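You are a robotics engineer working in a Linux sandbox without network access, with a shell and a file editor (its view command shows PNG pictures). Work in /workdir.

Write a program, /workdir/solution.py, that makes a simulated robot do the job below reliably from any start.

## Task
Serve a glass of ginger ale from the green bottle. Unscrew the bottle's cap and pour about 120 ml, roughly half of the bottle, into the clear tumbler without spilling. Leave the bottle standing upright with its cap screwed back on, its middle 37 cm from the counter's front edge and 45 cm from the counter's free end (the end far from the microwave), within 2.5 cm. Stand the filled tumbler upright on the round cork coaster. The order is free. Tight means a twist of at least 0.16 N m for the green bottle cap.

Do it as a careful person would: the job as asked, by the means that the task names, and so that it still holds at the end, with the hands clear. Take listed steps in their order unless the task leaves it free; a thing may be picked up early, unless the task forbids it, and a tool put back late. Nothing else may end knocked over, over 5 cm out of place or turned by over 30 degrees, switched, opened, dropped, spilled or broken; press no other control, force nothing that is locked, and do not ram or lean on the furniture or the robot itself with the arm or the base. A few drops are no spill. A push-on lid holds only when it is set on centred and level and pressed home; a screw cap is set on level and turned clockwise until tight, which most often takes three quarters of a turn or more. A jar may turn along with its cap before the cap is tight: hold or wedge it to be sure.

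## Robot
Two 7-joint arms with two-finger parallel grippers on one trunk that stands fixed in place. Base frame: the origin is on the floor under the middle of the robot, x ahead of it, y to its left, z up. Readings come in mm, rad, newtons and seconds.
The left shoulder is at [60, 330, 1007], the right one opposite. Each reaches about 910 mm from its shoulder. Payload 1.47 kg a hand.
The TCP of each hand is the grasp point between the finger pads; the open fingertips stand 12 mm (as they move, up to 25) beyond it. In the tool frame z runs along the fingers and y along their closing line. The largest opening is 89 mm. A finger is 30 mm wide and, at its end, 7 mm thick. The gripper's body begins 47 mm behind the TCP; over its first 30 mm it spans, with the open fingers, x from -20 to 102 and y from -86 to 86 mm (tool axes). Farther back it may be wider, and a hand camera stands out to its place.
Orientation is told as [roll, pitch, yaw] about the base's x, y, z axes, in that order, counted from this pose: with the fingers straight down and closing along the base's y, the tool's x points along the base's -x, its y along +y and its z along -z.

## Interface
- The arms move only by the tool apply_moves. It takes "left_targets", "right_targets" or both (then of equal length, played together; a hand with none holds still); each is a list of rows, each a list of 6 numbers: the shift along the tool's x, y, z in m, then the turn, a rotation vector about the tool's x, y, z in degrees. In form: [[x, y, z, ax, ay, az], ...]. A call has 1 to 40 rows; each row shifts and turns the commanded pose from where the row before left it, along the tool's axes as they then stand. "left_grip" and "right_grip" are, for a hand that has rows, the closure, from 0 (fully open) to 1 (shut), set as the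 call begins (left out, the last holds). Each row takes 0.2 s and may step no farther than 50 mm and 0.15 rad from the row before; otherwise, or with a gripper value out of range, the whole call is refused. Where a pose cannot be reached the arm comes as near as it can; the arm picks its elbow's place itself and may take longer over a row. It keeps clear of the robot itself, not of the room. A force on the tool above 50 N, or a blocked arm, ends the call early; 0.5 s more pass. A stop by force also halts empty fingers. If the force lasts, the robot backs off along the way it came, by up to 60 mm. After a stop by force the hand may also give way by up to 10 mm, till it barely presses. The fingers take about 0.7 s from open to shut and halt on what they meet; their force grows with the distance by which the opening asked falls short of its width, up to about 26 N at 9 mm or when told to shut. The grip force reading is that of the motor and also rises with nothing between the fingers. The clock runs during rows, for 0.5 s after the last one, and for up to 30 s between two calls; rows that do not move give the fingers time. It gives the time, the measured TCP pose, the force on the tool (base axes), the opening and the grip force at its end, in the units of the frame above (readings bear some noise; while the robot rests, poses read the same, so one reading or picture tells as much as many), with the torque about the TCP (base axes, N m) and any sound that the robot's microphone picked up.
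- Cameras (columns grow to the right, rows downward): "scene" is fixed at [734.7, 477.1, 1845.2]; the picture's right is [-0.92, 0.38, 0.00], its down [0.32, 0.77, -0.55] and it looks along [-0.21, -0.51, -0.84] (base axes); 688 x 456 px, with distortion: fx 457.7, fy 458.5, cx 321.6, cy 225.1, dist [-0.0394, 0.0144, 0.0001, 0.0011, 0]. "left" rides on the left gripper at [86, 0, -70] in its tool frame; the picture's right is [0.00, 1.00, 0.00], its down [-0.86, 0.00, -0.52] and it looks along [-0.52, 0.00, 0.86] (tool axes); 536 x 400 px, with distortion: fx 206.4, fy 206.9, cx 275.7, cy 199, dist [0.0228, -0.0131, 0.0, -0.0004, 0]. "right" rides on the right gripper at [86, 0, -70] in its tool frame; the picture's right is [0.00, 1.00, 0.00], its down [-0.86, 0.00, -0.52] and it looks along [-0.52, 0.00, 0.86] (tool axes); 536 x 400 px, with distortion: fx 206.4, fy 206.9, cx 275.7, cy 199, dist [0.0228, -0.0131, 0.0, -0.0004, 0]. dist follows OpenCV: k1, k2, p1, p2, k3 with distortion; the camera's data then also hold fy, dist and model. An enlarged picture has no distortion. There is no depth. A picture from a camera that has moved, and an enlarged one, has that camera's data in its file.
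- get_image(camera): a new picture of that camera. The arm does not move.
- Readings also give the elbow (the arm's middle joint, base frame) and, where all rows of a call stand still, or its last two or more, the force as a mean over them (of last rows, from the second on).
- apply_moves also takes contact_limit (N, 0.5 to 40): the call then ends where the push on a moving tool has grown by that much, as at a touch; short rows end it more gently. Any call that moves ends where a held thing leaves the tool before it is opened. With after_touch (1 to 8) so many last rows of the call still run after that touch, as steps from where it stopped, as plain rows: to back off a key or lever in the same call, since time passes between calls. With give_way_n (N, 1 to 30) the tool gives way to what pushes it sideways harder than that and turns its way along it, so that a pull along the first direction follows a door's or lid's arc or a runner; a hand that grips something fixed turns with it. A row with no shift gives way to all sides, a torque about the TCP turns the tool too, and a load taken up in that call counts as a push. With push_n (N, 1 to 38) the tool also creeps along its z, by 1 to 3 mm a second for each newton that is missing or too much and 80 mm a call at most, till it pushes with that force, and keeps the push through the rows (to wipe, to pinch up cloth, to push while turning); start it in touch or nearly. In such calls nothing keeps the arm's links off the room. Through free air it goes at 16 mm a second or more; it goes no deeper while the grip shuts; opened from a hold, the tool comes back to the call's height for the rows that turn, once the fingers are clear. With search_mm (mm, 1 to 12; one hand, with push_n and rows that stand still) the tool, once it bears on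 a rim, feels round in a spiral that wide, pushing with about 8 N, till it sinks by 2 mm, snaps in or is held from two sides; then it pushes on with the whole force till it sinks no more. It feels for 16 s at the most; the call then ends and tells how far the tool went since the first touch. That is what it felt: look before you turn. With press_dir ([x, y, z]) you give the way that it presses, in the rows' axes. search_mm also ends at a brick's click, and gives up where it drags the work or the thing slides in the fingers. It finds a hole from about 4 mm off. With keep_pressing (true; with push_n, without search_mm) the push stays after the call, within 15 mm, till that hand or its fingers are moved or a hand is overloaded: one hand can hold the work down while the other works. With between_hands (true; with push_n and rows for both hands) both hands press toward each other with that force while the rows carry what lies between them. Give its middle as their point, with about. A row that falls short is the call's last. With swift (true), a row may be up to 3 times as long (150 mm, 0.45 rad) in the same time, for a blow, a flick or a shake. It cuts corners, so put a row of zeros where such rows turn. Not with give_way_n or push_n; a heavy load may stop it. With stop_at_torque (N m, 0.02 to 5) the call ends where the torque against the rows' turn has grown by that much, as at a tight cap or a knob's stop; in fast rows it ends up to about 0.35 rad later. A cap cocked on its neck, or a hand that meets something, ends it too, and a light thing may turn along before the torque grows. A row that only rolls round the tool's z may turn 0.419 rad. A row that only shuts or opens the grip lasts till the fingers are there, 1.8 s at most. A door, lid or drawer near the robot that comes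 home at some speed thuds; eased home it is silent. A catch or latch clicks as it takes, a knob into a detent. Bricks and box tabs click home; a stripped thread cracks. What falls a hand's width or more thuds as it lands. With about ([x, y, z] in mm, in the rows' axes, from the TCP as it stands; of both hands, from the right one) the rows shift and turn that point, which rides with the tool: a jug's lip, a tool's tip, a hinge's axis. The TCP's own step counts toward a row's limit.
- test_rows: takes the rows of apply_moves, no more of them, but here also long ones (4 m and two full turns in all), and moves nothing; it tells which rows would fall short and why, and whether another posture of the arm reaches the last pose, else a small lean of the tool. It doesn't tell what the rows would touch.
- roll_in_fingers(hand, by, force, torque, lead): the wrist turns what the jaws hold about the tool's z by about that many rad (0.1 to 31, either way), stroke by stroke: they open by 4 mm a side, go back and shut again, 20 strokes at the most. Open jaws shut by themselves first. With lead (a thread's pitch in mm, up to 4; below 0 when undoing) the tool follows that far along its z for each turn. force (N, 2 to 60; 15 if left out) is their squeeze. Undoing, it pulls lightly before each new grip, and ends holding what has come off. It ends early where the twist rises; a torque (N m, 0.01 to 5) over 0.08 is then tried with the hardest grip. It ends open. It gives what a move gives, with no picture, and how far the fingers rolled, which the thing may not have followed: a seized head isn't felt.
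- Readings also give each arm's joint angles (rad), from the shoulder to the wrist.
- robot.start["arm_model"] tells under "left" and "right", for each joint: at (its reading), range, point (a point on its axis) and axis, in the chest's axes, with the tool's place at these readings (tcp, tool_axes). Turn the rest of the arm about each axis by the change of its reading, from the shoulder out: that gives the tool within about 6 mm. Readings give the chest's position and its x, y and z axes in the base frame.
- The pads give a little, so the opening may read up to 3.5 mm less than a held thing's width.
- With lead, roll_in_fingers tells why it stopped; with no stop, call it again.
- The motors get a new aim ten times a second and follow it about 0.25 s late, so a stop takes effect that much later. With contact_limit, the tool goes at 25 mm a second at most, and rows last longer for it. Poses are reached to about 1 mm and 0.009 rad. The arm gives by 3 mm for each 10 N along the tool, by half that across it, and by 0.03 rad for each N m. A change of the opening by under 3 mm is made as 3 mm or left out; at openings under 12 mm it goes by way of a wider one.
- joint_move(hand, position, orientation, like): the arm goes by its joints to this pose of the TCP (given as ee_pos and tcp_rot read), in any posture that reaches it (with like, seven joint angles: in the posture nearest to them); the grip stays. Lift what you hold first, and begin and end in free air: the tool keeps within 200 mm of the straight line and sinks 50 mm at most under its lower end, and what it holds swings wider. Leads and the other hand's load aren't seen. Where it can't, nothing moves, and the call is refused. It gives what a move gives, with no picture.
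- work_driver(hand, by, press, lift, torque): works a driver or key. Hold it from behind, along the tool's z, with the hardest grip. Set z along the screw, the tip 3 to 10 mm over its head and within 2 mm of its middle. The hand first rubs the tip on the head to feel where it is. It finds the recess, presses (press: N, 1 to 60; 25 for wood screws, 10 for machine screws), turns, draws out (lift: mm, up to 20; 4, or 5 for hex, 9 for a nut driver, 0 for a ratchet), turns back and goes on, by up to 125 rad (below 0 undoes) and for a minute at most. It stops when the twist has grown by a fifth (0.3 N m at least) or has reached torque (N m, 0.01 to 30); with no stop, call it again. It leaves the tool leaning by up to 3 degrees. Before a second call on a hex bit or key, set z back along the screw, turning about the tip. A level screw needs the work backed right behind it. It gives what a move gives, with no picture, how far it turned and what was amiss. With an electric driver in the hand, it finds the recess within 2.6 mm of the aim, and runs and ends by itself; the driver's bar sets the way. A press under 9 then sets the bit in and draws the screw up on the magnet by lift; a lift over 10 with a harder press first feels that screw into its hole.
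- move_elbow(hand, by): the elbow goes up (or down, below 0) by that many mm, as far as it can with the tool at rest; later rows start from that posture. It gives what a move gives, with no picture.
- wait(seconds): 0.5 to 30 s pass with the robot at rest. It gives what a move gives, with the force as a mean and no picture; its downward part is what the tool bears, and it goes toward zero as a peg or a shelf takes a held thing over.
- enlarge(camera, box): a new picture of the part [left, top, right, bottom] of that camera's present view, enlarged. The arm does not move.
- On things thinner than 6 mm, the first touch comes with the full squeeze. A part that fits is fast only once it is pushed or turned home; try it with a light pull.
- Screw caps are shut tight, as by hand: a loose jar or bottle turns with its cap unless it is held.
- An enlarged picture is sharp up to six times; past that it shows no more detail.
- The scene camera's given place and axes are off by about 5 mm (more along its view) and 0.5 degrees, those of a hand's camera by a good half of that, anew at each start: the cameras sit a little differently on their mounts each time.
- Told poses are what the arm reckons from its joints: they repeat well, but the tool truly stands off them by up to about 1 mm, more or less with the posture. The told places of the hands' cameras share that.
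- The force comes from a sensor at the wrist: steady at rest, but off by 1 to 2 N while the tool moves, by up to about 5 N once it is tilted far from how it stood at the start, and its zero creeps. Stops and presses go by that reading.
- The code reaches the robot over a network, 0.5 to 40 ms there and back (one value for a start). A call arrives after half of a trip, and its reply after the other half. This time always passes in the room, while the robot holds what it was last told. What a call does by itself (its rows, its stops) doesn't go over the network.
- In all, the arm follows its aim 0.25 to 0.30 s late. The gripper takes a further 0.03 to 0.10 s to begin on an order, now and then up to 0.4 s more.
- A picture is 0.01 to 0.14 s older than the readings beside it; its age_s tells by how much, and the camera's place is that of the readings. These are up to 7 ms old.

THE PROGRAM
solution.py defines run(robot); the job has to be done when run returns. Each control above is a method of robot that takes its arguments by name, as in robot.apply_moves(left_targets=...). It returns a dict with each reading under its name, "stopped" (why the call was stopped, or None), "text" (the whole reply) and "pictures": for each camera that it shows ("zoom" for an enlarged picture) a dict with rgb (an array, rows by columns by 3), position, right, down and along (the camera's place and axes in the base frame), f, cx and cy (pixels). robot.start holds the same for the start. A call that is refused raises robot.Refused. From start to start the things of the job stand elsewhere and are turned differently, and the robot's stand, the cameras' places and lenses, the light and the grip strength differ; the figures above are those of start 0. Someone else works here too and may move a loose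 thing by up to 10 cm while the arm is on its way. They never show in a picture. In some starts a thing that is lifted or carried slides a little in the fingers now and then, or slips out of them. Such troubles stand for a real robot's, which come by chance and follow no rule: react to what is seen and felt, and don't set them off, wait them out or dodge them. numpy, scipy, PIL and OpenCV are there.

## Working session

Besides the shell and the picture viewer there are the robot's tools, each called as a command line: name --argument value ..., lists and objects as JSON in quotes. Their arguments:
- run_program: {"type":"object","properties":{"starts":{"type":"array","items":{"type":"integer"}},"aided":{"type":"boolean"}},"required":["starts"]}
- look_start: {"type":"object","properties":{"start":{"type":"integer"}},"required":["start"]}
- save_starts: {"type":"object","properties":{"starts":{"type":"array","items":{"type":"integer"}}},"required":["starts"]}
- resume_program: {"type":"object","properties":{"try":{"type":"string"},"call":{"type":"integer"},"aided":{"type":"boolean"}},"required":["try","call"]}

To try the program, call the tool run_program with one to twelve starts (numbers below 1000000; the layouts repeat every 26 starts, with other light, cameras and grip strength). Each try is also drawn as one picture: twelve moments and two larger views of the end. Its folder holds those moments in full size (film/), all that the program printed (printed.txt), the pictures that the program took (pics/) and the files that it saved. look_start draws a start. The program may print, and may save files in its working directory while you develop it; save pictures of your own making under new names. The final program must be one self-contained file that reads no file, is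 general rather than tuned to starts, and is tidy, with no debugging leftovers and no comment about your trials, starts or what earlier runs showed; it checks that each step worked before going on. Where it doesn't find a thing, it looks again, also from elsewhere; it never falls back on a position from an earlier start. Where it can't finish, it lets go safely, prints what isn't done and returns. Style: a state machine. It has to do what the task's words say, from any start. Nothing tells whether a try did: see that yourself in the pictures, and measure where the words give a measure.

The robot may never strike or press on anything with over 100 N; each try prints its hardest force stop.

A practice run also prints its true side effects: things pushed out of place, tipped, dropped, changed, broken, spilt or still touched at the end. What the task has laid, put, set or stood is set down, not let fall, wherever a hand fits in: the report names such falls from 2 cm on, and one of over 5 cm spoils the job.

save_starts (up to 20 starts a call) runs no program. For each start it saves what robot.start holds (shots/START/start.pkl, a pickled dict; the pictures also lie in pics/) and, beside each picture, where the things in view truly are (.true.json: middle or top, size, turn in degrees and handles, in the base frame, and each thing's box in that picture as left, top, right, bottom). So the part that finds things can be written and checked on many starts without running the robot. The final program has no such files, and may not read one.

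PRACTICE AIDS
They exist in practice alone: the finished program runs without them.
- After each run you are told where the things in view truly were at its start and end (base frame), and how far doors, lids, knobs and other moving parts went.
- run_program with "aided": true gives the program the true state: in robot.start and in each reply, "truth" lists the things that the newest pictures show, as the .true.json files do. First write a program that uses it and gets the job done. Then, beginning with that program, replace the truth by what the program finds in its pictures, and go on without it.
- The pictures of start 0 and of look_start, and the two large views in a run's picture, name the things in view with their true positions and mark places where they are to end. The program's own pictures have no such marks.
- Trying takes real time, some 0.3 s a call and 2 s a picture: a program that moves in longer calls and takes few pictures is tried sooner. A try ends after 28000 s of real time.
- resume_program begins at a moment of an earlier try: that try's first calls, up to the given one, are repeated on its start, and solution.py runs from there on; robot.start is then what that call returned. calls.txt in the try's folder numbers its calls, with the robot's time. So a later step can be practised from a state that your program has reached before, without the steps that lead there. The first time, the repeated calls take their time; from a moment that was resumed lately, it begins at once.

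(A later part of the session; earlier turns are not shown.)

```bash
cd /workdir/runs; for d in 035_start*; do echo "== $d"; cat $d/printed.txt | head -20; done; cd /workdir/dev; python3 t_fill2.py 035; cmp /workdir/solution.py /workdir/dev/final_034.py && echo same; grep -n "roll_in_fingers" -B25 -A25 /workdir/solution.py | sed -n 1,200p
```

```text
== 035_start160
== 035_start161
== 035_start162
== 035_start163
== 035_start164
== 035_start165
== 035_start166
== 035_start167
== 035_start168
== 035_start169
== 035_start170
== 035_start171
same
2048-                          & (norm(spots - self.resting.spot) > CAP_ROOM / 2)]
2049-            nearest = spots[np.argsort(norm(spots - feet[name]))[:4]]
2050-            if gap < CAP_ROOM and any(self.send(name, spot) for spot in nearest):
2051-                self.transfer()
2052-                return self.right_cap
2053-        print("the cap lies out of reach")
2054-        self.cap = "lost"
2055-        return self.decide
2056-
2057-    def hold(self):
2058-        """The holder grips the bottle where it is to be opened."""
2059-        self.take("bottle", self.serving)
2060-        self.serving.station = at(self.body.pose(HOLDER)[0], self.world.top)
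2061-        return self.uncap if self.cap == "on" else self.recap if self.served else self.pour
2062-
2063-    def uncap(self):
2064-        """The capper unscrews the cap and lays it on the counter."""
2065-        body = self.body
2066-        self.cap = "on" if self.cap_tight else "missing"
2067-        foot = self.over_neck(disc_outline(CAP_R - 0.3, CAP_TOP), 1)
2068-        body.move(CAPPER, [self.neck_leg(foot, CAP_LOOK_H - 10, -90)])
2069-        body.move(CAPPER, [self.neck_leg(foot, CAP_GRIP_H, -90)], 5.0, contact_limit=5.0)
2070-        body.grip(CAPPER, 0.0)
2071-        self.check_cap(CAPPER)
2072-        self.cap, self.cap_tight = "on", False
2073:        body.call("roll_in_fingers", hand=CAPPER, by=-24.0, force=40.0, lead=-THREAD_PITCH)
2074-        if "come off" not in (body.now["stopped"] or ""):
2075-            raise Trouble("the cap has not come off")
2076-        self.take_cap(self.way_to_rest())
2077-        body.move(CAPPER, [body.shifted(CAPPER, 15 * UP)], 5.0, contact_limit=5.0)
2078-        self.lay_cap()
2079-        self.park(CAPPER)
2080-        return self.recap if self.served else self.pour
2081-
2082-    def pour(self):
2083-        """Takes the open bottle to the tumbler, pours by steps of tilt, and weighs it again."""
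2084-        body, plan, gauge = self.body, self.serving, self.gauge
2085-        self.look_round("bottle")
2086-        self.carry(HOLDER, carry_legs("bottle", BODY_GRIP, [(plan.station, plan.first)])[:1]
2087-                   + [pour_leg(self.world.feet["tumbler"], plan.yaw, 0)])
2088-        before, full = gauge.left.copy(), body.bears(HOLDER)
2089-        self.tip_in()
2090-        while not self.served:
2091-            if gauge.tilt > HOLDS[-1, 0] - 2:
2092-                raise Trouble("the bottle has run dry")
2093-            self.tip([max(gauge.next_tilt(), gauge.tilt + 1)])
2094-            for _ in range(3):
2095-                if gauge.full_at() < body.now["clock"] + 1.3:
2096-                    break
2097-                weight = body.bears(HOLDER)
2098-                gauge.weigh(body.now["clock"] - 0.5, weight)
--
2131-        self.check_cap(CAPPER)
2132-        self.take_cap(self.way_to_rest())
2133-        (place, axes), via = body.pose(CAPPER), rest.way[1]
2134-        body.move(CAPPER, [Leg(at(place, via.place[2]), axes), via]
2135-                  + [self.neck_leg(foot, via.place[2] - foot[2], slant) for slant in (0, 90)],
2136-                  CAP_STEP)
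2137-
2138-    def recap(self):
2139-        """The capper feels the cap onto the neck and screws it tight; the holder lets go.
2140-
2141-        A cap that has slid towards the fingertips is gripped anew once it sits on the neck.
2142-        """
2143-        body = self.body
2144-        foot = self.over_neck(ring_outline, -1)
2145-        self.fetch_cap(foot)
2146-        body.move(CAPPER, [self.neck_leg(foot, CAP_GRIP_H + 17, 90)], 5.0, contact_limit=5.0)
2147-        body.play(CAPPER, [STILL] * 2, push_n=8.0, search_mm=4.0)
2148-        self.check_cap(CAPPER)
2149-        self.cap = "on"
2150-        if self.cap_gap() > 8.5:
2151-            body.grip(CAPPER, 2 * CAP_R + 6)
2152-            body.move(CAPPER, [self.neck_leg(foot, CAP_GRIP_H + 5.5, 90)], 2.0, contact_limit=4.0)
2153-            body.grip(CAPPER, 0.0)
2154-            self.check_cap(CAPPER)
2155-        body.play(CAPPER, [[0.0] * 5 + [15.0]] * 10, push_n=5.0)
2156:        reply = body.call("roll_in_fingers", hand=CAPPER, by=20.0, force=40.0, lead=THREAD_PITCH,
2157-                          torque=2 * TIGHT_NM)
2158-        if ("torque asked" not in (reply["stopped"] or "") or reply["fingers rolled"] < 6
2159-                or self.cap_gap() > 4.5):
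2160-            raise Trouble("the cap has not screwed home")
2161-        self.cap_tight = True
2162-        body.grip(CAPPER, CAP_OPENING)
2163-        self.clear(CAPPER)
2164-        self.park(CAPPER)
2165-        self.let_go(HOLDER)
2166-        self.confirm("bottle", HOLDER)
2167-        self.rise(HOLDER)
2168-        return self.decide
2169-
2170-    def inspect(self):
2171-        """With the hands clear, looks at everything once more."""
2172-        self.park_both()
2173-        self.find_things()
2174-        self.park_both()
2175-        return None if self.in_place("bottle") and self.in_place("tumbler") else self.decide
2176-
2177-    def recover(self):
2178-        """After a setback: lets go safely and looks where everything is."""
2179-        if not self.world:
2180-            return self.survey
2181-        self.make_safe()
```

View /workdir/my/a.png

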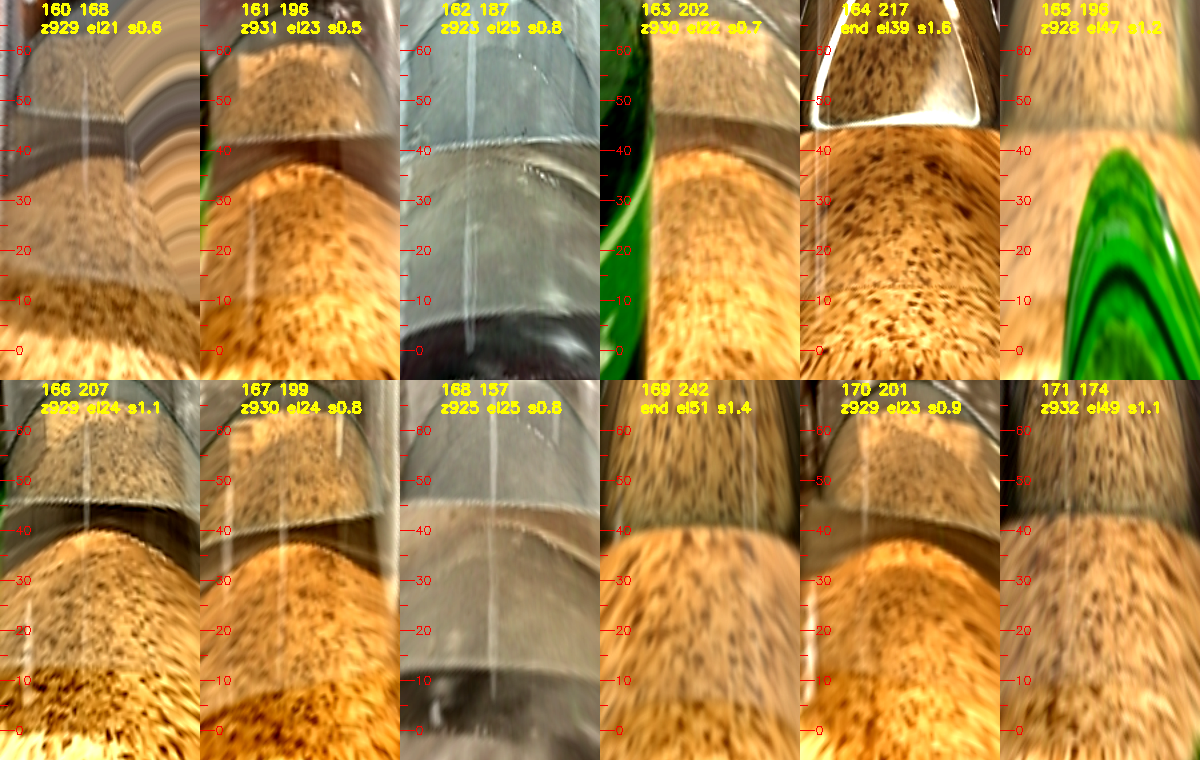

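```bash
cd /workdir; grep -n "TIGHT_NM *=" solution.py; grep -nE "open\(|pickle|truth|imwrite|imread|np\.(load|save)|start [0-9]|trial|debug|TODO" solution.py; sed -n 1,40p solution.py; cd runs; python3 - <<'E'
import cv2,glob,numpy as np
ims=[]
for d in sorted(glob.glob('035_start*')):
    im=cv2.imread(d+'/film.png')[600:1000,18:622]
    im=cv2.resize(im,(453,300)); cv2.putText(im,d[-3:],(5,22),0,0.8,(0,0,255),2); ims.append(im)
cv2.imwrite('/workdir/my/b.png',np.vstack([np.hstack(ims[i:i+3]) for i in range(0,12,3)]))
E
```

```text
23:TIGHT_NM = 0.16
"""Serve a glass of ginger ale: a state machine for a robot with two arms.

The tumbler is stood on the coaster.  One hand holds the bottle from the side while the other
takes the cap off and lays it by.  The pour is weighed at the wrist, the cap is screwed back on,
and the bottle is left at its place.  Lengths are in mm, in the robot's base frame.
"""
import collections
import copy
import functools
import itertools
import types
import warnings

import cv2
import numpy as np
from scipy import ndimage
from scipy.optimize import least_squares
from scipy.spatial.transform import Rotation

# What the task asks for.
PORTION_ML = 120.0
PLACE_FROM_FRONT, PLACE_FROM_END = 370.0, 450.0
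TIGHT_NM = 0.16

# The things.  Heights count from a thing's foot, outlines are (height, radius).
COUNTER_HEIGHT, COUNTER_DEPTH = 925.0, 680.0
BOTTLE_BODY = np.array([(0, 23), (6, 27), (87, 27), (100, 26), (110, 23), (120, 17.3), (130, 12)])
BOTTLE_NECK = np.array([(130, 12.3), (149, 12.3)])
BOTTLE_CAP = np.array([(133, 14.5), (137.3, 15), (151, 15), (152, 14)])
BOTTLE_R, MOUTH_H, MOUTH_R, LABEL_TOP = 27.0, 149.0, 12.3, 91.0
RING_LOW, RING_TOP, RING_R = 133.0, 137.0, 14.5
CAP_R, CAP_H, CAP_TOP, THREAD_PITCH = 15.0, 15.0, 152.3, 3.0
TUMBLER_R, TUMBLER_H, RIM_R = 40.0, 92.0, 38.3
COASTER_R, COASTER_H = 50.0, 6.0

HANDS = ("left", "right")
OTHER = {"left": "right", "right": "left"}
SIDE = {"left": 1.0, "right": -1.0}
OPENING = 88.8
UP = np.array([0.0, 0.0, 1.0])
```

View /workdir/my/b.png

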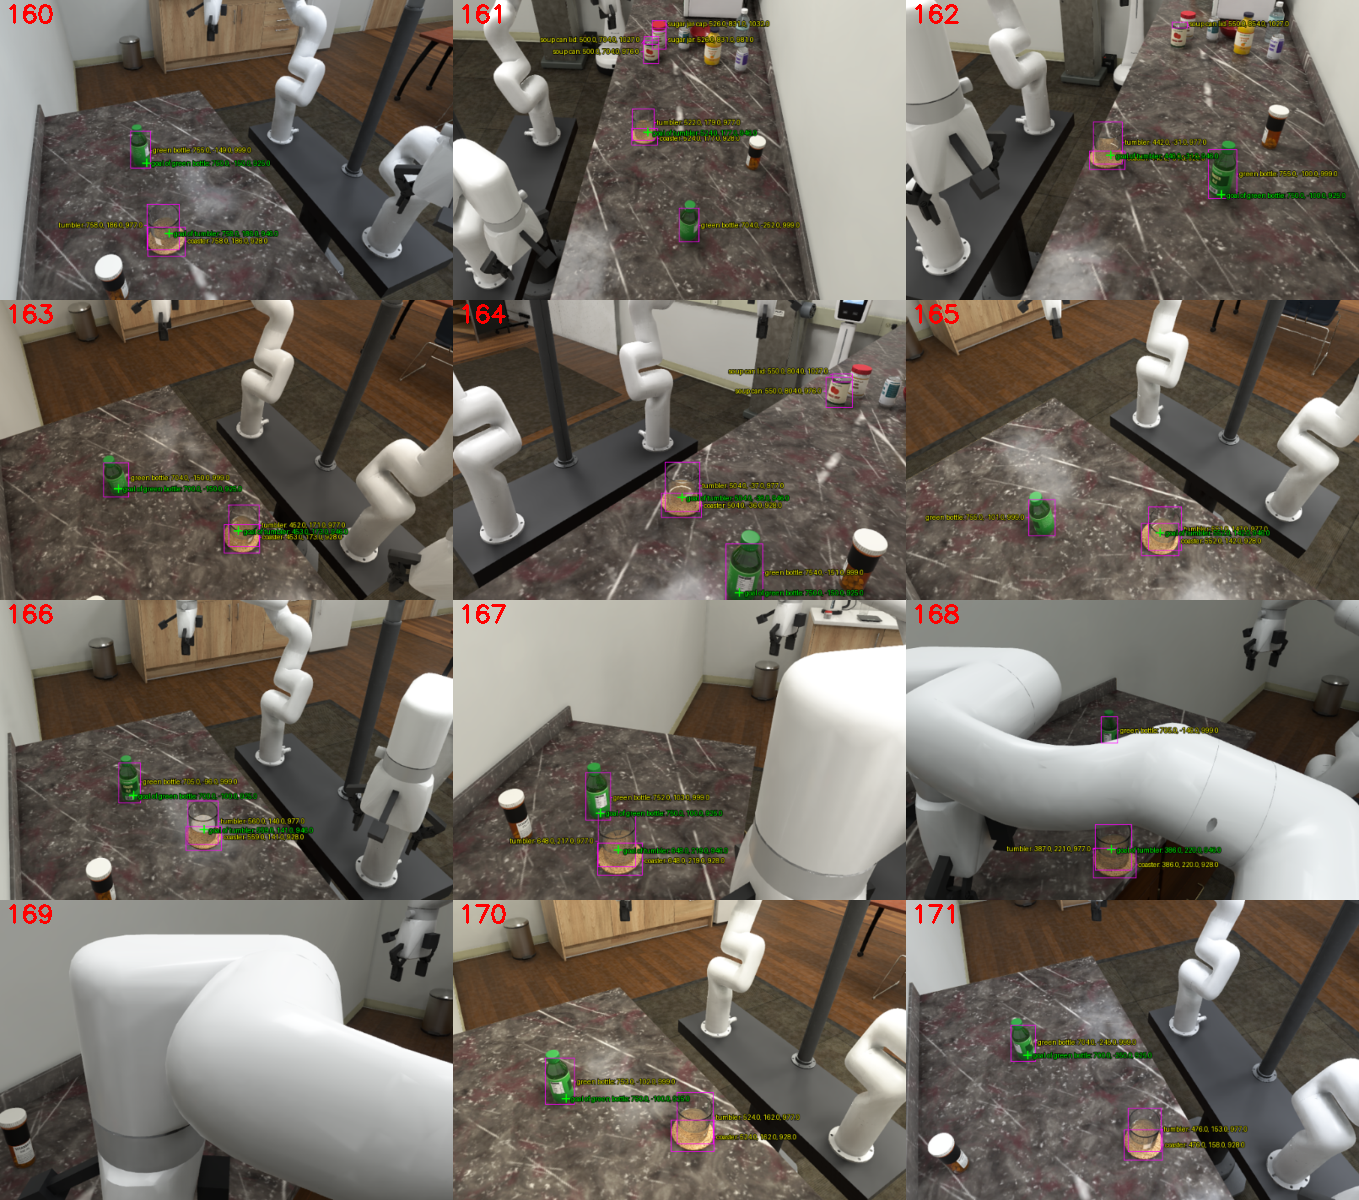

